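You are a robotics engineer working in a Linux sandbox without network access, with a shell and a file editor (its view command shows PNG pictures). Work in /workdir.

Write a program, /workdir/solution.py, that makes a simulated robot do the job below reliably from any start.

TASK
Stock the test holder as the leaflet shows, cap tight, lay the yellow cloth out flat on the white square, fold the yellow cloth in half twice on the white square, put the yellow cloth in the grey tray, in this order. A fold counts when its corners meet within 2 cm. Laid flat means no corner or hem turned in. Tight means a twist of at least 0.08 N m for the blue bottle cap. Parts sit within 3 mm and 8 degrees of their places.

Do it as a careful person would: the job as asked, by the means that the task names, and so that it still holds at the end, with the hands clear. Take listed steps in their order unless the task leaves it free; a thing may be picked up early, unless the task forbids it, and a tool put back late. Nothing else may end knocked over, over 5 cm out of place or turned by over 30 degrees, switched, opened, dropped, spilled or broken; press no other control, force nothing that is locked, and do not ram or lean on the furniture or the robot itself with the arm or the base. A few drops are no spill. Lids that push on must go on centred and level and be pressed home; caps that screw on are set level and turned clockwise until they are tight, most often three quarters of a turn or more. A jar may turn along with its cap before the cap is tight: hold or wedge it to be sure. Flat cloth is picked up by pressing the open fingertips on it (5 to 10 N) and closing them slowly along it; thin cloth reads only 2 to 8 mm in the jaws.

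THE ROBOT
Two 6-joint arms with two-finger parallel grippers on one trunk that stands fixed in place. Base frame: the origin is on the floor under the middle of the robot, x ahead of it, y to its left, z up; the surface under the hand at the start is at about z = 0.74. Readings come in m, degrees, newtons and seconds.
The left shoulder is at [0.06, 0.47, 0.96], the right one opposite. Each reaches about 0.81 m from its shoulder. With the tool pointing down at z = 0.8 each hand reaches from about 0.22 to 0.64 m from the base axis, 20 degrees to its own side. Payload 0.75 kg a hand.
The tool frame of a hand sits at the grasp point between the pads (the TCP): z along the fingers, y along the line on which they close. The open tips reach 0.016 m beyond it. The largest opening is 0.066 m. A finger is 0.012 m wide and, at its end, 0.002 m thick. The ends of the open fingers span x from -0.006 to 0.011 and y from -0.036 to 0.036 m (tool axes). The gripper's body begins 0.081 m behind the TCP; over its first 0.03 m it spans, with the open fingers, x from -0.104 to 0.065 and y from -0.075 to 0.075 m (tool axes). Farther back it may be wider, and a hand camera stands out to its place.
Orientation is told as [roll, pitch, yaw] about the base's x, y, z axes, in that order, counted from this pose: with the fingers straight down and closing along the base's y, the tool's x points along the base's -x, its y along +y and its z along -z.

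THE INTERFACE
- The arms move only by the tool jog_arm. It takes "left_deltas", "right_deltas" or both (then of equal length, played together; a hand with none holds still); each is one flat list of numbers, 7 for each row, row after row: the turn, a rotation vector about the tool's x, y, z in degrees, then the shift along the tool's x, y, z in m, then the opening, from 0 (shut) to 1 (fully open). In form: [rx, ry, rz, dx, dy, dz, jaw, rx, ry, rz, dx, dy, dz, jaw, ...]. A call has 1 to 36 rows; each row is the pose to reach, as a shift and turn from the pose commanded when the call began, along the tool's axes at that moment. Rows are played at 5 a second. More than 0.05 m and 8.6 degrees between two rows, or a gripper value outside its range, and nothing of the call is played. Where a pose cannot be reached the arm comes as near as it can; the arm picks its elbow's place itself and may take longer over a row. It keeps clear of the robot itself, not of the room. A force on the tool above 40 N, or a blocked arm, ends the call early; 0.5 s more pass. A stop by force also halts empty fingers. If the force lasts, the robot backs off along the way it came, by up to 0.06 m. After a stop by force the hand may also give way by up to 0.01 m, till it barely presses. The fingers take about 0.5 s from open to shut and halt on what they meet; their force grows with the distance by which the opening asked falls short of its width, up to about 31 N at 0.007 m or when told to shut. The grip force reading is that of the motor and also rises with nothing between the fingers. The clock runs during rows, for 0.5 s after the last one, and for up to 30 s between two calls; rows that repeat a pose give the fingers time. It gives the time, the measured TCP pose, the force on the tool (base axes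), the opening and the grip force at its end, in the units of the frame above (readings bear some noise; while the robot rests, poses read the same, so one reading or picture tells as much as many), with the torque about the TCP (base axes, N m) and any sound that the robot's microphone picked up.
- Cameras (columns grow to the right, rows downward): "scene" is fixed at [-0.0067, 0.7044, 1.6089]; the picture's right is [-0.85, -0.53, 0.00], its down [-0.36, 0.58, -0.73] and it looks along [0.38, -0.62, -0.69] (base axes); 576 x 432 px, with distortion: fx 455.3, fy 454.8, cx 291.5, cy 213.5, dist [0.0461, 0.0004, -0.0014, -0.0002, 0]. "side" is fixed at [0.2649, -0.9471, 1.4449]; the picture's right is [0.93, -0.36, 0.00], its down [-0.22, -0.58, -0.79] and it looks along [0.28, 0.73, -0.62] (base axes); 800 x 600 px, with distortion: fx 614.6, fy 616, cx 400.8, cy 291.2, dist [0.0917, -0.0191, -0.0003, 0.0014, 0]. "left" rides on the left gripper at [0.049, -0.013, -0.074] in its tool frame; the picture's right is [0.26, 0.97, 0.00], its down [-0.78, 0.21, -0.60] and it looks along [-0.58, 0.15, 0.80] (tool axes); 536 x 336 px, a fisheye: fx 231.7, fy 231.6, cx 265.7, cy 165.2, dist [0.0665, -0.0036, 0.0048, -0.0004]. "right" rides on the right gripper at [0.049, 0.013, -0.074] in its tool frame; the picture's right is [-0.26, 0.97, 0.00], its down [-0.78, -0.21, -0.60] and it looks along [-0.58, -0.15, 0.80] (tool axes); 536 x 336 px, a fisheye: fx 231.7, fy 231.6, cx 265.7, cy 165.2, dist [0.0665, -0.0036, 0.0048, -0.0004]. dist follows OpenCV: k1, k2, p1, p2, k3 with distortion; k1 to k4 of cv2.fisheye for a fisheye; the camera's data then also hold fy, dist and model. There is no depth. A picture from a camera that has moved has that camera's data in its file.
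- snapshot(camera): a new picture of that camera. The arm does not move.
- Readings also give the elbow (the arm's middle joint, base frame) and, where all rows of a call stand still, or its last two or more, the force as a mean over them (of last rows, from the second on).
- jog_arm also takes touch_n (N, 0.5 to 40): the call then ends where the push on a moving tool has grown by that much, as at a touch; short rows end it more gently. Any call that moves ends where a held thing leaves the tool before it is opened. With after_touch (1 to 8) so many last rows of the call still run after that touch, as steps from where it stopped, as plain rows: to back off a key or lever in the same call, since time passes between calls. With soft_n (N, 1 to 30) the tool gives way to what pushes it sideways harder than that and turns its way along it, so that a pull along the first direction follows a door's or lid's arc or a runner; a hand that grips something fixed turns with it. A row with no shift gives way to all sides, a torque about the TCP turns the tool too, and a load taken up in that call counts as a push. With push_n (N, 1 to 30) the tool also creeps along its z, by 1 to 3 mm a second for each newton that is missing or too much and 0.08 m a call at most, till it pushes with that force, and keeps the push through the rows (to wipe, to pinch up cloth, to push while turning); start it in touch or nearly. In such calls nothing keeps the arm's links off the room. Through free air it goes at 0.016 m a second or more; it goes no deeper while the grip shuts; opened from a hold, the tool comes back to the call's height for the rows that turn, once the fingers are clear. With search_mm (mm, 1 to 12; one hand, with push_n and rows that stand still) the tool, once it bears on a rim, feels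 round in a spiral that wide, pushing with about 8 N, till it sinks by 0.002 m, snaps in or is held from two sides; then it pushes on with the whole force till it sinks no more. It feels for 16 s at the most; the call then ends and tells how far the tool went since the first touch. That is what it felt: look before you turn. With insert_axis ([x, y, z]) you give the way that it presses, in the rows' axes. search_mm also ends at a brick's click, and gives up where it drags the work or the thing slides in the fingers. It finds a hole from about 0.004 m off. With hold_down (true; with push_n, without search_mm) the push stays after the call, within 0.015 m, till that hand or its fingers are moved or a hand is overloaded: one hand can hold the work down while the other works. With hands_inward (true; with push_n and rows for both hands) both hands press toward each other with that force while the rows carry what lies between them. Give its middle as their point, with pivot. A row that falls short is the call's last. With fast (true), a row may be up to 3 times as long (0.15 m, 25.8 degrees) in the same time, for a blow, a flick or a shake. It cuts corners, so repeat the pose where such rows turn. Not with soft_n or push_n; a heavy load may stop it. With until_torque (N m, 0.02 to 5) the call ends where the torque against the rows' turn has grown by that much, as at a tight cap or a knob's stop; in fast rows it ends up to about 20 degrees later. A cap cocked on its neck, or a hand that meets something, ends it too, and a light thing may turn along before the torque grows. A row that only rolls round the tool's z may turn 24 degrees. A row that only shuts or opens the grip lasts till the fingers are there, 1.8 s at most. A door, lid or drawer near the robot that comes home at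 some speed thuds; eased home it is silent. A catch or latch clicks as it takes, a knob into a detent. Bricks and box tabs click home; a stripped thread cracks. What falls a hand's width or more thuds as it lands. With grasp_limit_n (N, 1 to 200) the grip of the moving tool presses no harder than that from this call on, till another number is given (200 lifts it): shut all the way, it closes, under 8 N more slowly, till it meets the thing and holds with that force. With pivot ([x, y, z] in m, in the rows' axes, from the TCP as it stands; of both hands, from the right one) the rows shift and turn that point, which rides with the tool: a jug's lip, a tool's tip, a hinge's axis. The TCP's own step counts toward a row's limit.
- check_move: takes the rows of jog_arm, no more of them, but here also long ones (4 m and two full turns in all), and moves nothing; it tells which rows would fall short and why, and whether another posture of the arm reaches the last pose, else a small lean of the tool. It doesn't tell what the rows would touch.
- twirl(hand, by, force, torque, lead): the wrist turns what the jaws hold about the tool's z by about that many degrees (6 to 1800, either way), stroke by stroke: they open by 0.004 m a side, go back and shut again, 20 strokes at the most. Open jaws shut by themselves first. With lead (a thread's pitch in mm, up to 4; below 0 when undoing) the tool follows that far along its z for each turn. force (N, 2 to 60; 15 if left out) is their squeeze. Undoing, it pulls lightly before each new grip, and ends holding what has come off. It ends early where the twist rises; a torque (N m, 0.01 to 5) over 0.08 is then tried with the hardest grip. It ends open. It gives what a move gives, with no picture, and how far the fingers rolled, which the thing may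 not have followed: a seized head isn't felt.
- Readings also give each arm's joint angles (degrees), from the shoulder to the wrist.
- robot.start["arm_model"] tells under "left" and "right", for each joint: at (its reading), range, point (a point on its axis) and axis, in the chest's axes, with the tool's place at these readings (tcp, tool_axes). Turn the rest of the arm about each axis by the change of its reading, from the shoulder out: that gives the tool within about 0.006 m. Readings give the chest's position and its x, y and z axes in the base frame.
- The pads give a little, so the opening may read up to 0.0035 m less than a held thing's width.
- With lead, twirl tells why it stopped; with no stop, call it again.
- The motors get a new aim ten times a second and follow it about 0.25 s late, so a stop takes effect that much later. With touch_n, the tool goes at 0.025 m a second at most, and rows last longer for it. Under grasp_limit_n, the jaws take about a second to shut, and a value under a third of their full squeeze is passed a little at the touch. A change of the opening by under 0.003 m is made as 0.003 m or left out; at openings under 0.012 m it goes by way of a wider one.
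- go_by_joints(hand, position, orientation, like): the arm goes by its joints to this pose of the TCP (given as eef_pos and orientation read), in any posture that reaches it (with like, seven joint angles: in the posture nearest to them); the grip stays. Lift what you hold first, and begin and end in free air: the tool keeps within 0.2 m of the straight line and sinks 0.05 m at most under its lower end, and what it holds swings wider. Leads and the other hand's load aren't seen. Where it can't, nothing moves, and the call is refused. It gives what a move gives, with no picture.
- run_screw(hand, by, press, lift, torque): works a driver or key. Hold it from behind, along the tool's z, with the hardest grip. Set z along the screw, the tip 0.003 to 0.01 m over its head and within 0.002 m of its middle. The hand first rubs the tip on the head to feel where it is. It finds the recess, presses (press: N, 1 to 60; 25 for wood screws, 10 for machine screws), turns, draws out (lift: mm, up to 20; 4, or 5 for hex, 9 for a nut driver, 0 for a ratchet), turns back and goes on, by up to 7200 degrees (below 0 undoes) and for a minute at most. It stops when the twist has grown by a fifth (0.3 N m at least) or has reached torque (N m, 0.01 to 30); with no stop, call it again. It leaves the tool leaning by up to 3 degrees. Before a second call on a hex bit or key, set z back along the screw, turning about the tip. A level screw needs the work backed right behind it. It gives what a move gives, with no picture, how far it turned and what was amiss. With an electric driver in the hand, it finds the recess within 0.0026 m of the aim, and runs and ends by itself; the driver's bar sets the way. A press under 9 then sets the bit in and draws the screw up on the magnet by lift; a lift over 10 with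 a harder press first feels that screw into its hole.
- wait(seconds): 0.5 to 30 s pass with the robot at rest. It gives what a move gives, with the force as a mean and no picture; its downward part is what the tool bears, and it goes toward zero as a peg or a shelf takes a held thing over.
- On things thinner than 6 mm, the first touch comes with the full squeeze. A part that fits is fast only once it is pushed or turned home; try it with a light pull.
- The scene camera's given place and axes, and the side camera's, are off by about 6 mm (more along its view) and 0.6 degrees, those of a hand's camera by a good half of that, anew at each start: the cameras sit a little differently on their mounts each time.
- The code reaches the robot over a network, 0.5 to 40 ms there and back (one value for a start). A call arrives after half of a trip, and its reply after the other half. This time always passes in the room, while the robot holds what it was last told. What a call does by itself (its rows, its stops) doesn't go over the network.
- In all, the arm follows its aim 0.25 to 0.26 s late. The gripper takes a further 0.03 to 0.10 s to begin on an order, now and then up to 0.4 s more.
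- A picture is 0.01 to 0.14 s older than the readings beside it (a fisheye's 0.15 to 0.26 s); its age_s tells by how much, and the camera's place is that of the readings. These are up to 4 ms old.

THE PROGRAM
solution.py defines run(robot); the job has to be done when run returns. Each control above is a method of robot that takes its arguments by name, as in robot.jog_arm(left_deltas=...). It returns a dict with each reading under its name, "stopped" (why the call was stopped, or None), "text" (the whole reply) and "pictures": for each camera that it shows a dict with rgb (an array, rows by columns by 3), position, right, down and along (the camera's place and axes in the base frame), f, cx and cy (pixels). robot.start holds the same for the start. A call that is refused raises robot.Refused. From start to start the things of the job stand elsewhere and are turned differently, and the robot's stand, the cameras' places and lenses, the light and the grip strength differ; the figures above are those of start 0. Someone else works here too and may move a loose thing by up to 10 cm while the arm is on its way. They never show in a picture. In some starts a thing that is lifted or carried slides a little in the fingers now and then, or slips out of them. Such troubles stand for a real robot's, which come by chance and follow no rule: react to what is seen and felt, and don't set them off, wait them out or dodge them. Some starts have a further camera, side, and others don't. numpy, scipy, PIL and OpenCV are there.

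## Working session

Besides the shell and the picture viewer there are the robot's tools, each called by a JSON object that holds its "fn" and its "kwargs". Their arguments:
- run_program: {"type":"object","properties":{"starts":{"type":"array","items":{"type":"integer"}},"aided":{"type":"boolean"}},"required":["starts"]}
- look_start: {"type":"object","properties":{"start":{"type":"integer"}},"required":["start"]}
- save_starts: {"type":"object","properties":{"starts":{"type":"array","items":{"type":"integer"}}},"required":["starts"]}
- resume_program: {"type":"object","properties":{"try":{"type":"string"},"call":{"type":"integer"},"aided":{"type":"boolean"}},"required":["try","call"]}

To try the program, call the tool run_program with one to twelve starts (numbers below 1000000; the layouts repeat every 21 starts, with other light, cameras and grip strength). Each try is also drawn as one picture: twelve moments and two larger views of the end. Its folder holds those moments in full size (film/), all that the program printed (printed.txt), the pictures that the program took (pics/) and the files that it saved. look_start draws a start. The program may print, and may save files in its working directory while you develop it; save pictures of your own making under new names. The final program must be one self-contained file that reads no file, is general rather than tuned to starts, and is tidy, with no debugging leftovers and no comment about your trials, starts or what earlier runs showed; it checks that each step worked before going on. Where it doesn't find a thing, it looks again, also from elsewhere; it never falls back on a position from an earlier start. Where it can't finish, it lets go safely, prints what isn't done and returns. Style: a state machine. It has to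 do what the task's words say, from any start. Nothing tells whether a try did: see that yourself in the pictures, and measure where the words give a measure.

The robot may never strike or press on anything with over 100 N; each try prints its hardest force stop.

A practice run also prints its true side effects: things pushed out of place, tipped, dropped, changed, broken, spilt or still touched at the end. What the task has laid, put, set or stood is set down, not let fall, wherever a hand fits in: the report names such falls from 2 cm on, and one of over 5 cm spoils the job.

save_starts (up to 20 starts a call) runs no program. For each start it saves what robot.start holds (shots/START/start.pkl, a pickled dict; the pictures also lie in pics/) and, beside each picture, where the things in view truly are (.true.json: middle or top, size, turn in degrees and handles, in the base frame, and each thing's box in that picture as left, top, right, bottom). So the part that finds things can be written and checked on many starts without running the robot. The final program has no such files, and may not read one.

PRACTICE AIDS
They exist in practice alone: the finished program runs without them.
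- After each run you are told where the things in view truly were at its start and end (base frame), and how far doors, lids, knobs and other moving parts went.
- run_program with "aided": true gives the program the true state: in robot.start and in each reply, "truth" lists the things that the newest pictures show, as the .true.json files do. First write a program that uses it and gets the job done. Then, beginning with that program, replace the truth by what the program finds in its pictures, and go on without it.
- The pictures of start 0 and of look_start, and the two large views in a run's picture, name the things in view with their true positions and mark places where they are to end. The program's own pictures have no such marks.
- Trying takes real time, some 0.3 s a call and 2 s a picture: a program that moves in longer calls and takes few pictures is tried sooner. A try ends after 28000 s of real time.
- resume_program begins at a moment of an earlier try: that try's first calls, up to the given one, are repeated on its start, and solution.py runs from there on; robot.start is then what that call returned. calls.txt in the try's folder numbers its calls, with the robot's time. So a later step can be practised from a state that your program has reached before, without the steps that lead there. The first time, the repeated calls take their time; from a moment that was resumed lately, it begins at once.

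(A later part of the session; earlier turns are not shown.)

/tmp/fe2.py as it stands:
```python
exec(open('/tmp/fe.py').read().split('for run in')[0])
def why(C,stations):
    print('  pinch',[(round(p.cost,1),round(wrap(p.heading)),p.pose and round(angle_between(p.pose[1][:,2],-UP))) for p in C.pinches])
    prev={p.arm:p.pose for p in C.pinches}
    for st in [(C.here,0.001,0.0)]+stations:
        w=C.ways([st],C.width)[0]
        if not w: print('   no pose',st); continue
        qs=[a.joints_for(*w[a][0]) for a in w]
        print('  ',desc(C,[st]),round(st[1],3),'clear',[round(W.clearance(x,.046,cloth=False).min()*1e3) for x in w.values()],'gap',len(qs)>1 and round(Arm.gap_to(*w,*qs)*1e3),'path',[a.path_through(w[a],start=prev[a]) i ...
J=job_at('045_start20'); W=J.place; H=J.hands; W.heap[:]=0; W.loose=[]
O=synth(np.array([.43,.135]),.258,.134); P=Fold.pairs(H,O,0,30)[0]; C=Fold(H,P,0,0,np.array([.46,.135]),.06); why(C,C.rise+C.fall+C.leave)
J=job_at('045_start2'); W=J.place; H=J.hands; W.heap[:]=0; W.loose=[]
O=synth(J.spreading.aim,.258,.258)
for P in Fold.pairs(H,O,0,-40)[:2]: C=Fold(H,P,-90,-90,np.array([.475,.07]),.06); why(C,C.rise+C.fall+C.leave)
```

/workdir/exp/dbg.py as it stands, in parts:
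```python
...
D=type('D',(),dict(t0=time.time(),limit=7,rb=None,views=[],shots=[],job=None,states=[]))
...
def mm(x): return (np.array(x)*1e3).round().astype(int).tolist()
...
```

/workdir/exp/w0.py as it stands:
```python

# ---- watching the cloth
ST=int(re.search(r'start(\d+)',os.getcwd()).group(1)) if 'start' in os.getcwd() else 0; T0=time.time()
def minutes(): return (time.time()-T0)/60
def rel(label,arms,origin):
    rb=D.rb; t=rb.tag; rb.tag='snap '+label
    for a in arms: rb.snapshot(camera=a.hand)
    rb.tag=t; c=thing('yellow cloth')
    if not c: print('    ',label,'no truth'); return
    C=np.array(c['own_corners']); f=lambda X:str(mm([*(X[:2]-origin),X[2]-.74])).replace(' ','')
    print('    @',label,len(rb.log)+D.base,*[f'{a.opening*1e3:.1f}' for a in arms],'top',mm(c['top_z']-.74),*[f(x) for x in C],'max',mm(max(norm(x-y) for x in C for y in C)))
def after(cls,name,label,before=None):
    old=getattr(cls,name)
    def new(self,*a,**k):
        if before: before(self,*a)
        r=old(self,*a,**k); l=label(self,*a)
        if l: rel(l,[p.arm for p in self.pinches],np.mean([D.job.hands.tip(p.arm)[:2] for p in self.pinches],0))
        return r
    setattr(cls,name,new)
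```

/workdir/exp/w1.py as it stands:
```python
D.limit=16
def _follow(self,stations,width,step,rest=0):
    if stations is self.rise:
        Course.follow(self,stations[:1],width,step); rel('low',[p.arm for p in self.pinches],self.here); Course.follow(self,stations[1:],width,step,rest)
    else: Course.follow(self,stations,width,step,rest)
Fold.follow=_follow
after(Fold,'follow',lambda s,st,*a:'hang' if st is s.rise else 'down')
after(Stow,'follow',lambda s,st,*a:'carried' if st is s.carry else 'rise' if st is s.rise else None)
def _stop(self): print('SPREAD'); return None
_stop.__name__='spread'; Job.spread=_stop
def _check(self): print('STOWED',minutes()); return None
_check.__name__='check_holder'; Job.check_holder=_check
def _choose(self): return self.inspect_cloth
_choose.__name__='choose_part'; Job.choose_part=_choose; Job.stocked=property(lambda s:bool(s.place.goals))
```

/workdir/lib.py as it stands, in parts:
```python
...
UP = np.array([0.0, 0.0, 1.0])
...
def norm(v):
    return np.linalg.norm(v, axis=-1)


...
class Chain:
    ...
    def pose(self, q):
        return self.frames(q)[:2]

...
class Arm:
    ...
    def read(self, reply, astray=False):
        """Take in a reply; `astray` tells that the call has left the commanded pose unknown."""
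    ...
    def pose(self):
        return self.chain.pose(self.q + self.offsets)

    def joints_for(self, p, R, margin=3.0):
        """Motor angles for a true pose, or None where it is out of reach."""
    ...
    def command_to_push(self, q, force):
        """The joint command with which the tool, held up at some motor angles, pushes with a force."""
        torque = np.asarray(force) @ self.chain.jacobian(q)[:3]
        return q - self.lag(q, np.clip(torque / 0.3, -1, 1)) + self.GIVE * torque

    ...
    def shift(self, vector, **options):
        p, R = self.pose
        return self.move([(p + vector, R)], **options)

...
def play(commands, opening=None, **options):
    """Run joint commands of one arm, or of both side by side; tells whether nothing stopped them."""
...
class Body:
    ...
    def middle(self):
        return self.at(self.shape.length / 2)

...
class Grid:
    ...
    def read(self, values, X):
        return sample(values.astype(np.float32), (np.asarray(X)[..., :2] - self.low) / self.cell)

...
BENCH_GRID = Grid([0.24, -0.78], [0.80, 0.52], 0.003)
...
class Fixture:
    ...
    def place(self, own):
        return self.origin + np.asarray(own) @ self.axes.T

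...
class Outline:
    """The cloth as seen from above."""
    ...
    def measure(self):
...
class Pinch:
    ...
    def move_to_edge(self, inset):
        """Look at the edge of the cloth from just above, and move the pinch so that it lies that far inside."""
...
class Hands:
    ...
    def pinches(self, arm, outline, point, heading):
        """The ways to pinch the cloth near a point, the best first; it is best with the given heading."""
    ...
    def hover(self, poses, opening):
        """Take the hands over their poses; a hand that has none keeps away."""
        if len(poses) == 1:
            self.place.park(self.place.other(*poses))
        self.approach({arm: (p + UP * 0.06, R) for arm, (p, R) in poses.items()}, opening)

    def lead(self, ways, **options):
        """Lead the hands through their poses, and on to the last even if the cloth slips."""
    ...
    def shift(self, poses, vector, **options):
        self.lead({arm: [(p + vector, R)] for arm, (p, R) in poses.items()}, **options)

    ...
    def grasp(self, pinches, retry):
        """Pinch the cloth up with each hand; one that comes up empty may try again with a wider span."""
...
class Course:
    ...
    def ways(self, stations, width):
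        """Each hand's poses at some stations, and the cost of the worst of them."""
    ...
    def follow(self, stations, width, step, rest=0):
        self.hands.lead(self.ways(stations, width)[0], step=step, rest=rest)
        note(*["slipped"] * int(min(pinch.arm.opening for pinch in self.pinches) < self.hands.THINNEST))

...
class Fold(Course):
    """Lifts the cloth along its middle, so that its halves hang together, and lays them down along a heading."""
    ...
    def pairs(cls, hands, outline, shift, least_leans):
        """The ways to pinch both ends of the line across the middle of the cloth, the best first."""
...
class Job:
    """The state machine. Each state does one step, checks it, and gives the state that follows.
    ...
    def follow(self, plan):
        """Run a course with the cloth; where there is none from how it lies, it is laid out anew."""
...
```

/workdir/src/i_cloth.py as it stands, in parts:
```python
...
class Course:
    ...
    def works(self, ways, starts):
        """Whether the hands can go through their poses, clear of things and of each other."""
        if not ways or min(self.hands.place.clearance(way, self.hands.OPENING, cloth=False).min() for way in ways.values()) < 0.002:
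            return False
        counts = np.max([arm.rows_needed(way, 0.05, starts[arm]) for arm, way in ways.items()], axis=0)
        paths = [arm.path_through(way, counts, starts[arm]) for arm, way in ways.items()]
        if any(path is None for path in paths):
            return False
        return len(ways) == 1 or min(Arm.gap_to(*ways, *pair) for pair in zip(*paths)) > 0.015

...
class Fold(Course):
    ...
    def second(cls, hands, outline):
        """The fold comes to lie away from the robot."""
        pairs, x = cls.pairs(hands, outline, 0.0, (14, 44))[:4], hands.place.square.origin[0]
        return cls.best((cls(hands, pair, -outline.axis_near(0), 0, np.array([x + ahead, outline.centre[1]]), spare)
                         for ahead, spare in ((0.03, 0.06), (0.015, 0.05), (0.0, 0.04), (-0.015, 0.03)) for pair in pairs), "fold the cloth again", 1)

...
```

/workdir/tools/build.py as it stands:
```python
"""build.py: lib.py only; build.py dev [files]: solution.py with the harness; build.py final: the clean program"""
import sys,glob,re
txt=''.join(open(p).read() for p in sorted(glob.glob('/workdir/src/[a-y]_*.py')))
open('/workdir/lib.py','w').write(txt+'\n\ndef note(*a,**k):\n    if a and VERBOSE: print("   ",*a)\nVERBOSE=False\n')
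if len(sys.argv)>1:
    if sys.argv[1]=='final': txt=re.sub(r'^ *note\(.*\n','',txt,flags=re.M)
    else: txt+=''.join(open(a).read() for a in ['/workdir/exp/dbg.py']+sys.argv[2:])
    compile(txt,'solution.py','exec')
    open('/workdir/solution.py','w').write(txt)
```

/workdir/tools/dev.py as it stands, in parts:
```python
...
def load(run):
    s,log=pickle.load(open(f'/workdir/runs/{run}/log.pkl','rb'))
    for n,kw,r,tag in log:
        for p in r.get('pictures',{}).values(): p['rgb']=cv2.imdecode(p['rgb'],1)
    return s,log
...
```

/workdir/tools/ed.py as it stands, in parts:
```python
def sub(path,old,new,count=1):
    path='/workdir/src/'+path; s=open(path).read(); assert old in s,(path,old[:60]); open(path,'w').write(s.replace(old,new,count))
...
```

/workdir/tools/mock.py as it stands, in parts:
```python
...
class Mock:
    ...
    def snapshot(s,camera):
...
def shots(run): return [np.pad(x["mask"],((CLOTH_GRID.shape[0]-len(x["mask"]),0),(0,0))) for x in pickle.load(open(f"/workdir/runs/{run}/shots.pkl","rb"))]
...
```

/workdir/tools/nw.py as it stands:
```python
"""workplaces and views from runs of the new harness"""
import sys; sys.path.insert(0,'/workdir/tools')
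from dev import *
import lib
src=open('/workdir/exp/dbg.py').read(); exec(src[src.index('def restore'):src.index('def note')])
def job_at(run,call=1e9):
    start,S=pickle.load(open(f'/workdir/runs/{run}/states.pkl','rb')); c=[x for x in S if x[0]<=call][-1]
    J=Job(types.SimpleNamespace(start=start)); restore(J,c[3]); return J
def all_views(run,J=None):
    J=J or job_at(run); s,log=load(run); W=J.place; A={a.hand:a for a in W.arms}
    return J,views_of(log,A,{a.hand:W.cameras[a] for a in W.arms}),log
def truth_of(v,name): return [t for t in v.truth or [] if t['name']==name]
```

```bash
cd /workdir && cat > /tmp/fe4.py <<'E'
exec(open('/tmp/fe2.py').read().split("J=job_at")[0])
J=job_at('054_start38'); W=J.place; H=J.hands; W.heap[:]=0
S=pickle.load(open('/workdir/runs/054_start38/shots.pkl','rb')); O=Outline.__new__(Outline); O.mask=S[-1]['mask']; O.whole=True; O.measure()
for P in Fold.pairs(H,O,0,(14,44))[:1]: C=Fold(H,P,1,0,np.array([.465,.123]),.06); why(C,C.rise+C.fall+C.leave)
print(W.loose and [(b.shape.name,b.middle.round(2)) for b in W.loose])
ys=np.arange(0.2,0.36,0.01)
for x in (0.28,0.32,0.36,0.4,0.44,0.48): print(x,(BENCH_GRID.read(W.clutter,np.stack([0*ys+x,ys],1))*1e3).round())
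E
python3 /tmp/fe4.py | cut -c1-150; sed -n '/def room_at/,/def clearance/p;/def map_bench/,$p' src/f_room.py
```

```text
  pinch [(np.float64(0.3), -91, 15), (np.float64(0.9), 89, 45)]
   l[422 175]l15h-91 r[421  72]l45h89 0.001 clear [66, 26] gap 4 path [True, True] [np.float64(-79.0), np.float64(-86.0)]
   l[422 175]l15h-91 r[421  72]l45h89 0.03 clear [92, 55] gap 4 path [True, True] [np.float64(-77.0), np.float64(-82.0)]
   l[422 175]l16h-91 r[421  72]l46h89 0.132 clear [92, 92] gap 9 path [True, True] [np.float64(-72.0), np.float64(-70.0)]
   l[280 174]l16h-90 r[280  72]l46h90 0.132 clear [92, 92] gap 9 path [True, True] [np.float64(-59.0), np.float64(-76.0)]
   l[422 174]l15h-90 r[422  72]l45h90 0.024 clear [90, 49] gap 4 path [True, True] [np.float64(-76.0), np.float64(-84.0)]
   l[442 174]l15h-90 r[442  72]l45h90 0.01 clear [76, 35] gap 4 path [True, True] [np.float64(-77.0), np.float64(-82.0)]
   l[452 174]l15h-90 r[452  72]l45h90 0.01 clear [76, 35] gap 4 path [True, True] [np.float64(-77.0), np.float64(-81.0)]
   l[466 174]l15h-90 r[466  72]l45h90 0.01 clear [76, 35] gap 4 path [True, True] [np.float64(-77.0), np.float64(-78.0)]
   l[466 174]l15h-90 r[466  72]l45h90 0.06 clear [92, 85] gap 3 path [True, True] [np.float64(-74.0), np.float64(-73.0)]
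[('cell', array([ 0.65, -0.18,  0.76])), ('cell', array([ 0.66, -0.39,  0.76])), ('cell', array([ 0.57, -0.29,  0.76])), ('cap', array([ 0.62, -0.38, 
0.28 [0. 0. 0. 0. 0. 0. 0. 0. 0. 0. 0. 0. 0. 0. 0. 0.]
0.32 [ 0.  0.  0.  0.  0.  0.  4. 14. 37. 45. 45. 45. 40. 37. 40. 32.]
0.36 [ 0.  0.  0.  0.  0.  0.  5. 21. 36. 51. 60. 60. 60. 60. 60. 60.]
0.4 [ 0.  0.  0.  0.  0.  0.  5. 20. 35. 50. 60. 60. 60. 60. 60. 60.]
0.44 [ 0.  0.  0.  0.  0.  0.  5. 20. 35. 50. 60. 60. 60. 60. 60. 60.]
0.48 [ 0.  0.  0.  0.  0.  0.  0.  0.  0. 37. 60. 60. 60. 60. 60. 60.]
    def room_at(self, X, without=None, cloth=True):
        """How far points lie from everything but the bench top itself."""
        heights = BENCH_GRID.read(np.maximum(self.clutter, self.heap * cloth), X)
        room = np.where(heights > 0.002, X[..., 2] - self.bench - heights, 0.1)
        low, high = X.reshape(-1, 3).min(0) - 0.08, X.reshape(-1, 3).max(0) + 0.08
        near = [body for body in self.bodies(without) if np.all((low < body.middle) & (body.middle < high))]
        for thing in near + [fixture for fixture in (self.holder, self.tray) if fixture]:
            room = np.minimum(room, thing.distance(X))
        return room

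    def clearance(self, poses, opening, without=None, held=None, cloth=True):
    def map_bench(self, views):
        """Note what stands where, apart from the parts and the fixtures. Gives the cells in which parts may be."""
        grid, floor = BENCH_GRID, at_height(BENCH_GRID.xy, self.bench)
        heights = skyline(views, self.bench)
        yellow, blue, black = grid.vote(views, self.bench + 0.012, "yellow", "blue", "black")
        cloth = ndimage.binary_opening(yellow > 0.6, np.ones((5, 5)))
        blue, black = (large_patches(share > 0.4, 0.003) for share in (blue, black))
        in_tray = np.abs(self.tray.own(floor)[..., :2]).max(-1) < Tray.HALF + 0.004
        modelled = ndimage.binary_dilation((self.holder.distance(floor) < 0.004) | in_tray | cloth, iterations=6)
        large = ndimage.binary_opening(heights > 0.01, np.ones((15, 15)))
        large = ndimage.binary_dilation(large & ~modelled, iterations=2)
        self.clutter = ndimage.maximum_filter(heights * large * ~modelled, 3)
        self.heap = heights * ndimage.binary_dilation(cloth, iterations=1)
        self.bare = ndimage.binary_closing(grid.vote(views, self.bench, "bench")[0] > 0.5, np.ones((7, 7)))

        front = np.median(grid.xy[0, self.bare.argmax(1), 0])
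        self.clutter[grid.xy[..., 0] < front + 0.03] = 0.0

        # Blue cloth beside the square hides its own flanks; it is a low heap that rises from its edge.
        beyond = np.abs(self.square.own(floor)[..., :2]).max(-1) - Square.HALF
        heap = ndimage.binary_propagation(blue & (beyond < 0.08), mask=blue)
        around = ndimage.distance_transform_edt(~heap) * grid.cell < 0.1 * heap.any()
        self.clutter[around] = np.minimum(self.clutter, np.clip(1.5 * (beyond - 0.01), 0, 0.06))[around]
        return ~large & ~ndimage.binary_dilation(blue | black, iterations=3)

    def take_stock(self, views):
        """Find the parts: those in their places, those on the bench, and any that have strayed."""
        free = self.map_bench(views)
        self.seated = [goal for goal in self.goals if self.sits(views, goal)]
        wanted = [goal.shape for goal in self.goals if goal not in self.seated]
        off_holder = self.holder.distance(at_height(BENCH_GRID.xy, self.bench)) > 0.004
        found = [pose for shape in dict.fromkeys(wanted) for pose in find_resting(views, self.bench, free & off_holder, shape)]
        sure = distinct(found, wanted, 0.55)
        for shape in dict.fromkeys(wanted):
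            if sum(part.shape is shape for part in sure) < wanted.count(shape):
                found += find_strayed(views, self.bench, free, shape, self.seated + sure, self.holder.tubes)
        self.loose = distinct(found, wanted, 0.33)
```

```bash
cd /workdir && python3 - <<'E'
import sys; sys.path.insert(0,'tools')
from ed import *
f='i_cloth.py'
sub(f,"pairs, x = cls.pairs(hands, outline, 0.0, (14, 44))[:4], hands.place.square.origin[0]","x = hands.place.square.origin[0]\n        pairs = [pair for leans in ((24, 44), (18, 50), (30, 38)) for pair in cls.pairs(hands, outline, 0.0, leans)[:3]]")
sub(f,"for pair in zip(*paths)) > 0.015","for pair in zip(*paths)) > 0.01")
E
python3 tools/build.py dev exp/w0.py exp/w1.py;  python3 /tmp/fe.py 045_start0 045_start2 045_start1 045_start15 045_start11 | grep -v F1; python3 -c "
import pickle
s,S=pickle.load(open(f'/workdir/runs/054_start38/states.pkl','rb')); print([(x[0],x[1],x[2][:3]) for x in S])"; tail -22 runs/054_start38/calls.txt | cut -c1-60 | head -12
```

```text
== 045_start0 sq [0.48 0.04] aim [0.48 0.04] tray [ 0.4  -0.49] 9
 F2 3.8 0.9 l[464 166]l19h-90 r[464  50]l51h82 | l[325 166]l20h-90 r[325  50]l52h82 | l[511 166]l19h-90 r[511  50]l51h82
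 S 2.0 0.4 80 end facing -120 [[485, 16], [494, -79], [495, -184], [483, -293], [453, -399], [402, -495]] r[479  58]l31h80 | r[ 363 -543]l1h5
== 045_start2 sq [0.49 0.1 ] aim [0.49 0.09] tray [ 0.42 -0.45] 6
 F2 2.9 1.9 l[464 174]l25h-90 r[464  58]l45h82 | l[333 174]l26h-90 r[333  58]l46h82 | l[509 174]l25h-90 r[509  58]l45h82
 S 2.3 0.2 80 end facing -121 [[484, 25], [497, -67], [504, -166], [498, -267], [473, -364], [423, -453]] r[477  66]l33h80 | r[ 382 -499]l5h4
== 045_start1 sq [0.44 0.28] aim [0.42 0.26] tray [ 0.36 -0.23] 1
 F2 3.6 2.6 l[434 246]l31h-90 r[434 130]l41h74 | l[279 246]l32h-90 r[279 130]l40h74 | l[455 246]l31h-90 r[455 130]l47h74
 S 3.1 0.3 70 end facing -126 [[431, 106], [444, 32], [449, -38], [440, -105], [412, -171], [358, -237]] r[424 144]l41h70 | r[ 313 -277]l1h169
== 045_start15 sq [0.43 0.29] aim [0.41 0.27] tray [ 0.37 -0.24] -6
 F2 4.4 1.4 l[428 250]l31h-90 r[428 134]l41h74 | l[278 250]l32h-90 r[278 134]l40h74 | l[464 250]l31h-90 r[464 134]l55h74
   the hands find no way to reach the tray
== 045_start11 sq [0.44 0.19] aim [0.44 0.19] tray [ 0.36 -0.34] 2
 F2 2.4 0.5 l[432 174]l25h-90 r[432  58]l45h90 | l[281 174]l26h-90 r[281  58]l46h90 | l[467 174]l25h-90 r[467  58]l45h90
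 S 1.8 0.4 90 end facing -126 [[441, 21], [452, -56], [455, -130], [444, -203], [414, -275], [359, -345]] r[434  60]l25h90 | r[ 315 -386]l1h-171
[(199, 327.7, 'ins'), (234, 376.4, 'ins')]
227 370.2 s jog_arm
228 370.2 s snapshot
229 370.3 s snapshot
230 373.3 s jog_arm
231 373.4 s snapshot
232 373.4 s snapshot
233 374.3 s jog_arm
234 376.4 s jog_arm
235 377.2 s go_by_joints
236 380.4 s jog_arm
237 381.2 s go_by_joints
238 384.4 s jog_arm
```

{"fn": "resume_program", "kwargs": {"try": "048_start38", "call": 198, "aided": true}}

```text
start 38: the program ran to its end; ended at 452 s after 88 calls; force stops 0; side effects: none; picture: runs/055_start38/film.png
truly, at the start (base frame, m): cleaner bottle middle [0.572, -0.107, 0.776], turned 79.0 degrees; black loupe middle [0.518, -0.3, 0.755], turned -3.0 degrees; orange brush middle [0.579, -0.196, 0.745], turned -164.0 degrees; green test cell middle [0.571, -0.294, 0.765], turned 42.0 degrees; green test cell middle [0.657, -0.187, 0.765], turned -159.0 degrees; green test cell middle [0.662, -0.395, 0.765], turned -113.0 degrees; blue bottle cap middle [0.62, -0.387, 0.747], turned -159.0 degrees; yellow cloth middle [0.33, -0.18, 0.76], its own corners [[0.309, -0.111, 0.741], [0.261, -0.184, 0.741], [0.305, -0.255, 0.741], [0.412, -0.165, 0.74]], 26% lying open; white square top [0.435, 0.09, 0.74], turned -90.0 degrees; grey tray top [0.341, -0.456, 0.743], turned -91.0 degrees; grey tray middle [0.341, -0.456, 0.751], turned -91.0 degrees; green safe speaker middle [0.347, -0.586, 0.756], turned -90.0 degrees; silver power switch middle [0.305, -0.586, 0.757], turned -90.0 degrees; green safe speaker middle [0.347, -0.622, 0.756], turned -90.0 degrees; silver power switch middle [0.305, -0.622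, 0.757], turned -90.0 degrees; white parts board middle [0.325, -0.64, 0.747], turned -90.0 degrees
truly, at the end (base frame, m): cleaner bottle middle [0.572, -0.107, 0.776], turned 79.0 degrees; black loupe middle [0.518, -0.3, 0.755], turned -3.0 degrees; orange brush middle [0.579, -0.196, 0.745], turned -164.0 degrees; green test cell middle [0.571, -0.294, 0.765], turned 42.0 degrees; green test cell middle [0.657, -0.187, 0.765], turned -159.0 degrees; green test cell middle [0.662, -0.395, 0.765], turned -113.0 degrees; blue bottle cap middle [0.62, -0.387, 0.747], turned -159.0 degrees; yellow cloth middle [0.376, 0.095, 0.753], its own corners [[0.331, 0.163, 0.741], [0.326, 0.177, 0.741], [0.349, 0.138, 0.741], [0.336, 0.047, 0.741]], 27% lying open; white square top [0.435, 0.09, 0.74], turned -90.0 degrees; grey tray top [0.341, -0.456, 0.743], turned -91.0 degrees; blue t-shirt middle [0.505, 0.417, 0.757], its own corners (two of the hem, then the upper outer ends) [[0.349, 0.239, 0.767], [0.602, 0.361, 0.796], [0.644, 0.41, 0.799], [0.304, 0.541, 0.744]], the middle of its top edge [0.587, 0.537, 0.757], 30% lying open
```

```bash
cd /workdir && cut -c1-220 runs/055_start38/out.txt; python3 tools/sn.py 055_start38 4 lr 6: 0.09
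```

```text
RESUMED /workdir/runs/048_start38/states.pkl inspect_cloth
211 339.1 CLOTH 0 1.04  [430, 78] -1 [259, 258, 261] [255, 255, 255] gaps [1, 7, 5, 4] sq 150 tray 662 
    true open 1.0 top 4 d3 [255, 256, 256, 259, 360, 366] dxy [255, 256, 256, 259, 360, 366] z [1, 2, 1, 1]
   Fold 2.9 [('l', [428, 195], 89), ('r', [425, -40], 89)] turn -89 way [ 0. -1.]
      edge [-10.5 -10.5 -10.5 -10.5 -10.5]
      edge [-12.5 -13.  -13.  -13.  -12.5]
      took 0.046 [('l', 0.0021), ('r', 0.0021)]
    @ low 227 2.1 2.1 top 43 [-97,129,1] [-104,-129,2] [107,-138,1] [116,115,1] max 336
    @ hang 230 1.7 2.1 top 143 [141,-9,23] [-115,-4,23] [-120,-4,14] [133,-8,22] max 261
    @ down 233 1.5 2.3 top 23 [144,105,5] [-114,111,3] [-119,108,1] [138,103,3] max 263
249 397.2 CLOTH 1 0.52  [425, 123] 0 [267, 261, 263] [129, 127, 127] gaps [4, 6, 2, 6] sq 135 tray 642 
    true open 0.52 top 7 d3 [7, 8, 250, 256, 257, 263] dxy [6, 7, 250, 256, 257, 263] z [5, 3, 1, 3]
   Fold 2.5 [('l', [426, 177], -90), ('r', [426, 70], 90)] turn 0 way [1. 0.]
      edge [-9.5 -9.5 -9.5 -9.  -9.5]
      edge [-12.5 -12.5 -12.5 -12.5 -12.5]
      took 0.046 [('l', 0.0019), ('r', 0.0019)]
    @ low 264 1.9 1.9 top 40 [114,37,3] [-96,67,1] [-121,53,1] [123,26,6] max 246
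    @ hang 267 1.9 1.9 top 143 [27,37,16] [24,54,16] [79,15,1] [64,-76,1] max 137
    @ down 270 1.9 1.9 top 35 [-99,39,1] [-103,55,1] [-80,14,1] [-95,-76,1] max 131
286 452.1 CLOTH None 0.28  [378, 111] 0 [129, 131, 135] [141, 129, 131] gaps [12, 21, 6, 8] sq 117 tray 635 
    true open 0.27 top 34 d3 [15, 31, 45, 92, 116, 130] dxy [15, 31, 45, 92, 116, 130] z [1, 1, 1, 1]
SPREAD
END 286 452.1
```

View /workdir/view/b.png

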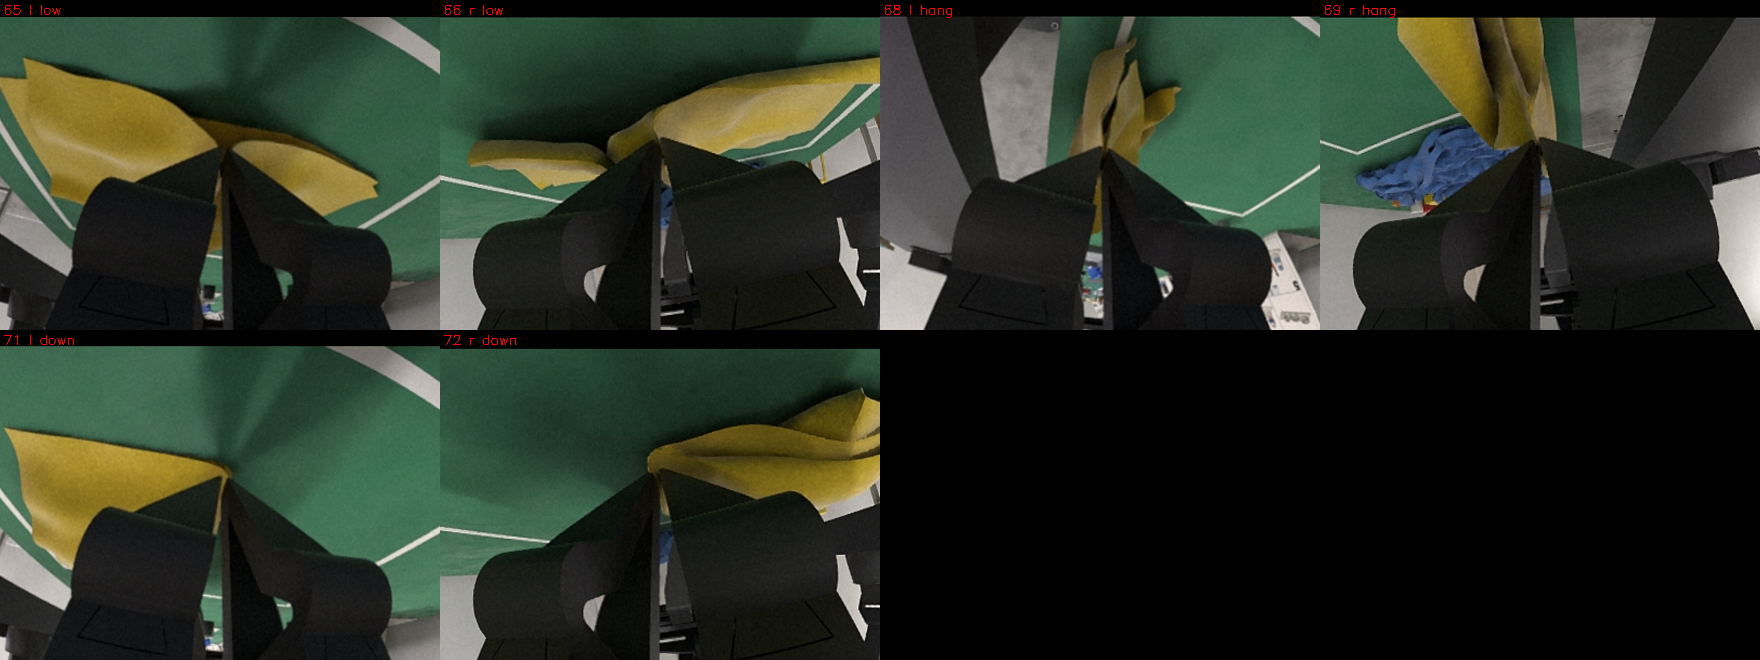

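```bash
cd /workdir && ls -lt exp | head -50; ls runs | sed 's/_start.*//' | uniq -c | awk '{printf "%s:%s ",$2,$1}'; grep -n "PUSH\b\|push_n\|force" exp/*.py | cut -c1-170 | head -40
```

```text
total 144
-rw-r--r-- 1 agent agent   842 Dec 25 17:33 w1.py
-rw-r--r-- 1 agent agent   980 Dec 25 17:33 w0.py
-rw-r--r-- 1 agent agent  7521 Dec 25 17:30 dbg.py
-rw-r--r-- 1 agent agent  2541 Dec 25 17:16 y1.py
-rw-r--r-- 1 agent agent     1 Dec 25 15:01 stop.txt
-rw-r--r-- 1 agent agent  1537 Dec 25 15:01 y0.py
-rw-r--r-- 1 agent agent  2547 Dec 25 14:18 x2.py
-rw-r--r-- 1 agent agent  5423 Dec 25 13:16 x1.py
-rw-r--r-- 1 agent agent     0 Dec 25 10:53 par.txt
-rw-r--r-- 1 agent agent   972 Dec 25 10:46 c9.py
-rw-r--r-- 1 agent agent  1725 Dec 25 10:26 c10.py
-rw-r--r-- 1 agent agent   732 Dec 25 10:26 c9a.py
-rw-r--r-- 1 agent agent  2150 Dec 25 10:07 ses.py
-rw-r--r-- 1 agent agent  1064 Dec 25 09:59 c8.py
-rw-r--r-- 1 agent agent  2398 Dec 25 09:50 c7.py
-rw-r--r-- 1 agent agent  2221 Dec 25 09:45 c6.py
-rw-r--r-- 1 agent agent  2255 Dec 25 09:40 c5.py
-rw-r--r-- 1 agent agent  2596 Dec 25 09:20 c4.py
-rw-r--r-- 1 agent agent   281 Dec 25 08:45 c1.py
-rw-r--r-- 1 agent agent  3557 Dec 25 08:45 cl0.py
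-rw-r--r-- 1 agent agent 21419 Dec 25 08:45 old_cloth.txt
-rw-r--r-- 1 agent agent  1978 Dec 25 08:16 c3.py
-rw-r--r-- 1 agent agent  1684 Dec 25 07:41 c2.py
-rw-r--r-- 1 agent agent  1897 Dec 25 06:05 e6.py
-rw-r--r-- 1 agent agent  1631 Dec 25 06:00 e5.py
-rw-r--r-- 1 agent agent  2538 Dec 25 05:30 e4.py
-rw-r--r-- 1 agent agent  1064 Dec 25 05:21 rec.py
-rw-r--r-- 1 agent agent  2574 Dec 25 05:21 e3.py
-rw-r--r-- 1 agent agent   494 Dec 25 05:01 e2.py
-rw-r--r-- 1 agent agent  3034 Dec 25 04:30 e1.py
003:1 004:2 005:1 006:6 007:3 008:2 009:2 010:3 011:1 012:3 013:1 014:1 015:1 016:1 017:1 018:1 019:1 020:12 021:4 022:4 023:6 024:1 025:6 026:1 027:6 028:1 029:1 030:1 031:1 032:1 033:1 034:1 035:1 036:1 037:1 038:1 039:1 040:1 041:1 042:1 043:1 044:1 045:12 046:12 048:12 049:1 050:1 051:1 052:1 053:1 054:1 055:1 exp/c2.py:1:def trial(rb,H,arm,spot,heading,opening,method,force=7,rate=0.004):
exp/c2.py:7:        arm.press(force,rows=4); tr.append((arm.opening,arm.force[2]))
exp/c2.py:10:            arm.grip(0.0,rows=max(2,int(arm.opening/rate)),push_n=force); tr.append((arm.opening,arm.force[2],bool(arm.reply['stopped'])))
exp/c2.py:13:        H.bear_down({arm:pose},force); tr.append((arm.opening,arm.force[2]))
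exp/c2.py:14:        H.bear_down({arm:pose},force,0.013,rows=max(2,int((opening-0.013)/rate))); tr.append((arm.opening,arm.force[2]))
exp/c2.py:15:        H.bear_down({arm:pose},force if method=='o' else 1.5,0.0); tr.append((arm.opening,arm.force[2]))
exp/c2.py:19:    print(len(rb.log),arm.hand,spot,heading,'lean',round(angle_between(R[:,2],-UP)),opening,method,force,'->',arm.opening,arm.squeeze,'drift',drift.round(1),
exp/c4.py:5:    print('      tip',(H.tip(arm)*1e3).round(),arm.opening,arm.force.round(1))
exp/c7.py:24:        print('   height',(min((p+R@[x,0,0.016])[2] for x in (-0.0005,0.008))*1e3).round(2),H.tip(arm)*1e3,arm.force); H.shift({arm:pose},UP*0.012)
exp/e3.py:20:                a.shift(-UP*(held.moved(*a.pose).foot[2]-rim[2]+0.005),step=0.004); print('   in',err(),a.force)
exp/e3.py:22:                    a.press(8,search_mm=4,insert_axis=(a.pose[1].T@-UP).tolist()); print('   search',err(),a.force,a.reply['stopped'],[l for l in a.reply['te
exp/e3.py:23:                a.shift(-UP*(held.moved(*a.pose).foot[2]-(rim[2]-tube.shape.length+Holder.PLATE)+0.002),step=0.008); print('   home',err(),a.force,true_of(rb
exp/e4.py:22:            a.shift(-UP*(held.moved(*a.pose).foot[2]-rim[2]+0.002),step=0.004); print('   in',err(),a.force)
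exp/e4.py:23:            a.press(5); print('   press',err(),a.force,true_of(rb,held.moved(*a.pose)),true_of(rb,b2),extra(a))
exp/e4.py:26:                r=rb.twirl(hand=a.hand,by=360,force=20,torque=0.15,lead=2.5); a.read(r,astray=True); print('   twirl',r['t'],err(),a.force,r[a.hand+'_torque'
exp/e5.py:6:        print(l,a.reply['t'],'roll',round(np.degrees(a.q[5]),1),'lag',np.degrees(a.q-a.command).round(2),'p',(a.pose[0]*1e3).round(1),'F',a.force,'T',a.reply[
exp/ses.py:31:    print('  ',label,'t',r['t'],'p',(p*1e3).round(1),'F',a.force.round(1),'open',a.opening,'gf',a.squeeze,r['stopped'] or '')
exp/x1.py:59:        go(S[:1],opening=0.004); go(S[1:3],step=0.012); own('hover'); go(S[3:4],step=0.012); go(S[3:4],force=-UP*3.5); go(S[4:5],step=0.003,force=-UP*3.5+P.i
exp/y1.py:26:        if drag: H.shift(poses,N*drag,step=0.004,force=-UP*4+N*3); pose=(pose[0]+N*drag,pose[1]); poses={arm:pose}
```

```bash
cd /workdir && cat exp/c4.py | cut -c1-330; for r in 028 029 030 031 032 033; do echo == $r; cut -c1-210 runs/${r}_*/out.txt | head -16; done
```

```text
P=eval(open('/workdir/exp/par.txt').read())
def wsnap(H,arm,label,more=True):
    rb=H.place.robot; rb.tag=label; rb.snapshot(camera=arm.hand); rb.tag=''
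    if more: debug(H,label)
    print('      tip',(H.tip(arm)*1e3).round(),arm.opening,arm.force.round(1))
def edge_pose(H,arm,xy,height,inward,tilt,flip=None):
    best=min(((*H.pose(arm,H.point(xy,height),inward+s,True),s) for s in ((90,-90) if flip is None else (flip,))),key=lambda o:o[0])
    (p,R),tip=best[1],H.point(xy,height); T=rotation(toward(inward-90)*np.radians(tilt))
    return (tip+T@(p-tip),T@R),best[2]
def edge_take(H,arm,edge,inward,a,b,tilt,push,side,travel):
    way=flat(inward); spot=edge+way*(b-a)/2; pose,flip=edge_pose(H,arm,spot,0.0,inward,tilt); op=a+b
    H.place.park(H.place.other(arm)); H.approach({arm:(pose[0]+UP*0.06,pose[1])},op)
    H.shift({arm:pose},UP*0.005,step=0.015); arm.aim(H.TIP,at_height(spot,0))
    q=arm.joints_for(*pose); play({arm:[arm.command_to_push(q,-UP*push)]}); wsnap(H,arm,'down',False); print('      want',spot*1e3)
    n=int(op/0.004)+1; cmds=[arm.command_to_push(arm.joints_for(pose[0]+toward(inward)*op/2*travel*min((k+2)/n,1),pose[1]),-UP*push+toward(inward)*side) for k in range(n)]
    ok=play({arm:cmds+cmds[-1:]*1},0.0)
    while not ok:
        print('      stop',arm.reply['stopped'],arm.opening); arm.jaw=arm.opening/arm.MAX_OPENING; ok=play({arm:cmds[-1:]*(1+int(arm.opening/0.004))},0.0)
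    wsnap(H,arm,'shut',False)
    return H.tip(arm)[:2],flip
def flip_fold(rb,H,O):
    arm=H.place.arms[0]; along=O.axis_near(-90); way=flat(along)
    mid=O.midway(O.centre,along+90)+flat(along+90)*P['off']; edge=mid-way*O.reach(mid,along+180); far=mid+way*O.reach(mid,along)
    here,flip=edge_take(H,arm,edge,along,P['a'],P['b'],P['tilt'],P['push'],P['side'],P['travel'])
    at=lambda s,h:edge_pose(H,arm,edge+way*s,h,along,0,flip)[0]
    L=norm(far-edge); s0=(here-edge)@way; r=L/2-P['b']+P['slack']
    arc=lambda d:at(L/2-r*np.cos(np.radians(d)),max(r*np.sin(np.radians(d)),0.004))
    H.lead({arm:[at(s0,0.012),arc(30),arc(45)]},step=0.012); wsnap(H,arm,'45')
    H.lead({arm:[arc(65),arc(90),arc(115),arc(135)]},step=0.015); wsnap(H,arm,'135')
    H.lead({arm:[at(L/2+r+P['over'],0.04),at(L/2+r+P['end'],0.006)]},step=0.01); wsnap(H,arm,'180')
    H.lead({arm:[at(L/2+r+P['end']+0.008,0.006)]},opening=0.016); wsnap(H,arm,'open',False)
    H.lead({arm:[at(L+0.01,0.006),at(L+0.015,0.06)]},step=0.008)
    return see(rb,H,(far+mid)/2)
def main(rb):
    W=session(rb); clear_all(W); H=Hands(W); print(P)
    O=see(rb,H,W.square.origin[:2]-[0.05,0])
    flip_fold(rb,H,O)
== 028
start 9 bench 0.7386 [('cell', [0.582, -0.318, 0.763]), ('bottle', [0.561, -0.221, 0.775]), ('cell', [0.669, -0.165, 0.762]), ('cell', [0.541, -0.13, 0.762]), ('cap', [0.674, -0.451, 0.745]), ('loupe', [0.623, 
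{'off': 0.0, 'a': 0.006, 'b': 0.034, 'tilt': 3, 'push': 4, 'side': 2, 'travel': 1.0, 'slack': 0.0, 'over': 0.005, 'end': 0.0}
13 287.0 area 0.53 True [0.389 0.094] 0 [125. 131. 129.] [257. 257. 257.] gaps [4. 3. 6. 8.] 
    true (0.53, 0.752, [[447, 225, 741], [451, -34, 741], [450, -34, 742], [447, 220, 742]])
      tip [387. 210. 742.] 0.0398 [-2.   2.2 12.1]
      want [388.66  209.286]
      tip [391. 200. 742.] 0.0085 [-6.7 13.  21. ]
    45 23 (0.45, 0.829, [[440, 226, 741], [451, -33, 741], [451, -27, 741], [417, 193, 808]])
      tip [390. 162. 805.] 0.002 [ 0.6  1.7 -4. ]
    135 26 (0.3, 0.831, [[444, 86, 742], [451, -33, 741], [451, -27, 741], [419, 59, 810]])
      tip [390.  29. 807.] 0.002 [-5.3  8.3  1.2]
    180 29 (0.27, 0.772, [[438, 77, 752], [451, -33, 741], [449, -30, 742], [437, 20, 744]])
      tip [392.   0. 746.] 0.002 [-0.9  1.5  2.2]
      tip [389.  -8. 746.] 0.016 [-6.3  9.9  1.8]
44 331.9 area 0.3 True [0.399 0.01 ] 0 [147. 131.  81.] [101. 156. 169.] gaps [25. 52. 41. 16.] 
    true (0.3, 0.776, [[436, 49, 750], [451, -33, 741], [449, -31, 742], [426, -89, 759]])
== 029
start 9 bench 0.7386 [('cell', [0.582, -0.318, 0.763]), ('bottle', [0.561, -0.221, 0.775]), ('cell', [0.669, -0.165, 0.762]), ('cell', [0.541, -0.13, 0.762]), ('cap', [0.674, -0.451, 0.745]), ('loupe', [0.623, 
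13 286.9 area 0.53 True [0.389 0.094] 0 [125. 131. 129.] [258. 260. 260.] gaps [6. 4. 6. 9.] 
    true (0.53, 0.752, [[447, 225, 741], [451, -34, 741], [450, -34, 742], [447, 220, 742]])
{'off': 0.04, 'a': -0.012, 'b': 0.072, 'tilt': 0, 'push': 12, 'side': 0, 'travel': 0}
      want [429.671 183.996]
      tip [429. 185. 742.] 0.0598 [-2.5  2.4 21.9]
      stop stopped in row 6 (left hand): the held thing left the tool; the commanded pose is now the measured one 0.0388
      tip [430. 184. 742.] 0.0388 [-3.9  3.  24.4]
      stop stopped in row 6 (left hand): the held thing left the tool; the commanded pose is now the measured one 0.0187
      tip [430. 183. 742.] 0.0184 [ 0.8 -2.2 24.9]
      tip [430. 182. 742.] 0.0082 [ 1.  -2.3 23.6]
    up 32 (0.51, 0.809, [[447, 226, 741], [451, -33, 741], [480, -2, 741], [445, 181, 782]])
      tip [429. 165. 789.] 0.002 [ 1.1 -0.4 -3.9]
{'off': 0.04, 'a': 0.006, 'b': 0.034, 'tilt': 6, 'tilt2': 14, 'push': 4, 'side': 5, 'travel': 1.0}
      want [429.671 -20.004]
      tip [428. -20. 742.] 0.0388 [-6.  -6.2 10.8]
== 030
start 9 bench 0.7386 [('cell', [0.582, -0.318, 0.763]), ('bottle', [0.561, -0.221, 0.775]), ('cell', [0.669, -0.165, 0.762]), ('cell', [0.541, -0.13, 0.762]), ('cap', [0.674, -0.451, 0.745]), ('loupe', [0.623, 
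{'off': 0.0, 'a': 0.006, 'b': 0.03, 'tilt': 7, 'tilt2': 15, 'tilt3': -15, 'push': 4, 'side': 5, 'travel': 1.0, 'slack': 0.008, 'over': 0.005, 'end': -0.008}
      want [389.671 211.996] [386.302 213.634 742.984]
      tip [392. 186. 743.] 0.0027 [-0.3  2.3  6.2]
    90 14 (0.41, 0.846, [[442, 212, 744], [451, -34, 741], [450, -34, 742], [439, 109, 846]])
      tip [389.  95. 840.] 0.0017 [-5.   7.6  0.9]
Traceback (most recent call last):
  File "solution.py", line 2158, in run
    try: main(rb)
         ~~~~^^^^
  File "solution.py", line 2347, in main
    flip_fold(rb,H,cached_outline(rb,H,W.square.origin[:2]-[0.05,0]))
    ~~~~~~~~~^^^^^^^^^^^^^^^^^^^^^^^^^^^^^^^^^^^^^^^^^^^^^^^^^^^^^^^^
  File "solution.py", line 2340, in flip_fold
    H.lead({arm:[arc(115),arc(135),at(L/2+r+P['over'],0.045,P['tilt3'])]},step=0.015); wsnap(H,arm,'155')
    ~~~~~~^^^^^^^^^^^^^^^^^^^^^^^^^^^^^^^^^^^^^^^^^^^^^^^^^^^^^^^^^^^^^^^^^^^^^^^^^^^
== 031
start 9 bench 0.7386 [('cell', [0.582, -0.318, 0.763]), ('bottle', [0.561, -0.221, 0.775]), ('cell', [0.669, -0.165, 0.762]), ('cell', [0.541, -0.13, 0.762]), ('cap', [0.674, -0.451, 0.745]), ('loupe', [0.623, 
   height 739.92 [472.921 146.655 740.708] [-1.  -0.2 10.3]
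   height 741.44 [431.157 144.2   742.131] [-5.   2.7 13.2]
   height 740.02 [469.319 146.634 740.839] [-0.7  0.7 12.2]
   height 741.48 [426.584 141.614 742.178] [-2.1  0.5 15.1]
{'off': 0.0, 'a': 0.006, 'b': 0.032, 'd': 0.0024, 'push': 4, 'side': 3, 'stages': 3}
      want [389.671 210.996] [387.532 212.971 741.877] tilt 3.21 3.44 lean 10.569384759971644
      tilt 3.93
      tip [388. 215. 742.] 0.0269 [-6.9 12.4 22.7]
      tilt 8.39
      tip [390. 208. 742.] 0.0136 [-3.2 11.3 22.1]
      tilt 15.19
      tip [392. 198. 742.] 0.002 [-0.2  8.5 13.2]
    up 28 (0.46, 0.809, [[440, 219, 768], [451, -34, 741], [454, -21, 741], [418, 219, 797]])
      tip [392. 194. 789.] 0.002 [ 0.6  0.8 -5. ]
{'off': 0.0, 'a': 0.006, 'b': 0.032, 'd': 0.0032, 'push': 4, 'side': 3, 'stages': 3}
== 032
start 9 bench 0.7386 [('cell', [0.582, -0.318, 0.763]), ('bottle', [0.561, -0.221, 0.775]), ('cell', [0.669, -0.165, 0.762]), ('cell', [0.541, -0.13, 0.762]), ('cap', [0.674, -0.451, 0.745]), ('loupe', [0.623, 
{'off': 0.01, 'a': 0.005, 'b': 0.032, 'd': 0.0021, 'tilt3': 4, 'push': 3, 'side': 5, 'travel': 1.0, 'slack': 0.004, 'over': 0.005, 'end': -0.004, 'sweep': -0.005}
      want [399.671 210.496] [398.761 211.714 741.671] tilt 2.89 3.09 lean 10.46090116091604
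      tilt 14.1
      tip [401. 182. 743.] 0.0017 [-0.5  1.1  5.9]
    90 11 (0.33, 0.858, [[435, 117, 844], [451, -34, 741], [450, -33, 742], [421, 101, 858]])
      tip [398.  95. 841.] 0.0017 [-4.5  5.8 -0.4]
    155 14 (0.25, 0.804, [[436, 11, 793], [451, -34, 741], [450, -33, 742], [422, -10, 804]])
      tip [400. -11. 783.] 0.0017 [-5.9  8.6  1.5]
    180 17 (0.25, 0.776, [[408, 30, 773], [451, -34, 741], [450, -33, 742], [416, -7, 776]])
      tip [399.  -3. 749.] 0.0017 [ 0.2 -1.1  3.5]
      tip [400.  -8. 749.] 0.0156 [-5.6  9.7  3.1]
32 312.6 area 0.29 True [0.389 0.011] 0 [133. 129. 125.] [145. 145. 143.] gaps [ 8. 22.  3.  4.] 
    true (0.29, 0.766, [[441, -48, 755], [451, -34, 741], [450, -33, 742], [429, -63, 742]])
== 033
start 9 bench 0.7386 [('cell', [0.582, -0.318, 0.763]), ('bottle', [0.561, -0.221, 0.775]), ('cell', [0.669, -0.165, 0.762]), ('cell', [0.541, -0.13, 0.762]), ('cap', [0.674, -0.451, 0.745]), ('loupe', [0.623, 
{'off': 0.015, 'a': 0.005, 'b': 0.03, 'd': 0.0021, 'tilt3': 4, 'push': 3, 'side': 4, 'travel': 1.0, 'end': -0.004, 'low': 0.008, 'drift': 0.006, 'open': 0.024, 'sweep': 0.035, 'sweep_h': 0.018}
      want [404.671 211.496] [402.886 211.602 741.593] tilt 3.11 3.25 lean 10.510882000310227
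      tilt 14.21
      tip [406. 187. 742.] 0.002 [-0.5  0.9  5.7]
   s0 0.037211282880541596 L 0.258
    180 12 (0.27, 0.772, [[422, 11, 764], [451, -34, 741], [449, -36, 741], [429, -14, 768]])
      tip [407.   1. 748.] 0.002 [-6.2  9.3  2.1]
    open 15 (0.27, 0.765, [[428, 2, 765], [451, -34, 741], [449, -36, 741], [438, -28, 759]])
      tip [406.  -5. 748.] 0.0241 [-5.9  9.5  2.1]
    swept 18 (0.27, 0.761, [[434, -16, 761], [451, -34, 741], [449, -36, 741], [444, -30, 754]])
      tip [404. -35. 759.] 0.0241 [-5.5  9.2  2.2]
31 311.6 area 0.28 True [0.39  0.031] 0 [135. 131. 129.] [135. 133. 129.] gaps [4. 7. 4. 7.] 
    true (0.27, 0.761, [[434, -16, 761], [451, -34, 741], [449, -36, 741], [444, -30, 754]])
```

```bash
cd /workdir && python3 -c "
import pickle
s,S=pickle.load(open(f'/workdir/runs/055_start38/states.pkl','rb')); print([(x[0],x[1],x[2][:3]) for x in S])"; cat > exp/w2.py <<'E'
D.limit=12
def snap(label,arms):
    rb=D.rb; t=rb.tag; rb.tag='snap '+label
    for a in arms: rb.snapshot(camera=a.hand)
    rb.tag=t
P=dict(start=0.013,run=0.02,push=3.0,inset=0.006,rinset=0.004,spread=0.008)
def bare(self,pinch):
    H,arm=self.hands,pinch.arm; poses={arm:pinch.pose}; N=pinch.inward; a=P['start']-P['inset']
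    H.shift(poses,N*a+UP*0.005,step=0.015); play({arm:[arm.command_to_push(arm.joints_for(pinch.pose[0]+N*a,pinch.pose[1],margin=-9.0),-UP*P['push'])]})
    print('   pressed',mm(arm.pose[0]-pinch.pose[0]))
    H.shift(poses,N*(a+P['run']),step=0.005,force=-UP*P['push']+N*2); print('   dragged',mm(arm.pose[0]-pinch.pose[0])); rel('dragged',[arm],self.here)
    H.lead({arm:[(pinch.pose[0]+N*(a+P['run'])+UP*0.02,pinch.pose[1]),(pinch.pose[0]+UP*0.025,pinch.pose[1])]},step=0.015)
def _run(self):
    hands=self.hands; second=self.width<0.18; arms=[p.arm for p in self.pinches]
    hands.hover({p.arm:p.pose for p in self.pinches},hands.OPENING); hands.shift({p.arm:p.pose for p in self.pinches},UP*0.025)
    for p,i in zip(self.pinches,(P['inset'],P['rinset'])): p.move_to_edge(i if second else self.INSET)
    if second:
        bare(self,self.pinches[0]); D.rb.tag='snap bared'; self.pinches[0].move_to_edge(P['inset']); D.rb.tag='x'
    hands.grasp(self.pinches,retry=False); width=norm(self.pinches[0].spot-self.pinches[1].spot)+(P['spread'] if second else 0.004)
    self.follow(self.rise[:1],width,0.02); rel('low',arms,self.here)
    self.follow(self.rise[1:],width,0.02,rest=3); rel('hang',arms,self.rise[-1][0])
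    self.follow(self.fall,width,0.018); rel('down',arms,self.end)
    hands.lead(self.ways(self.leave[:1],width)[0],opening=0.02); hands.lead(self.ways(self.leave[1:],width)[0],step=0.012)
Fold.run=_run
after(Stow,'follow',lambda s,st,*a:'carried' if st is s.carry else 'rise' if st is s.rise else None)
def _stop(self): print('SPREAD'); return None
_stop.__name__='spread'; Job.spread=_stop
def _check(self): print('STOWED',minutes()); return None
_check.__name__='check_holder'; Job.check_holder=_check
def _choose(self): return self.inspect_cloth
_choose.__name__='choose_part'; Job.choose_part=_choose; Job.stocked=property(lambda s:bool(s.place.goals))
E
python3 tools/build.py dev exp/w0.py exp/w2.py
```

```text
[(199, 327.8, 'ins'), (235, 382.4, 'ins'), (272, 438.7, 'ins')]
```

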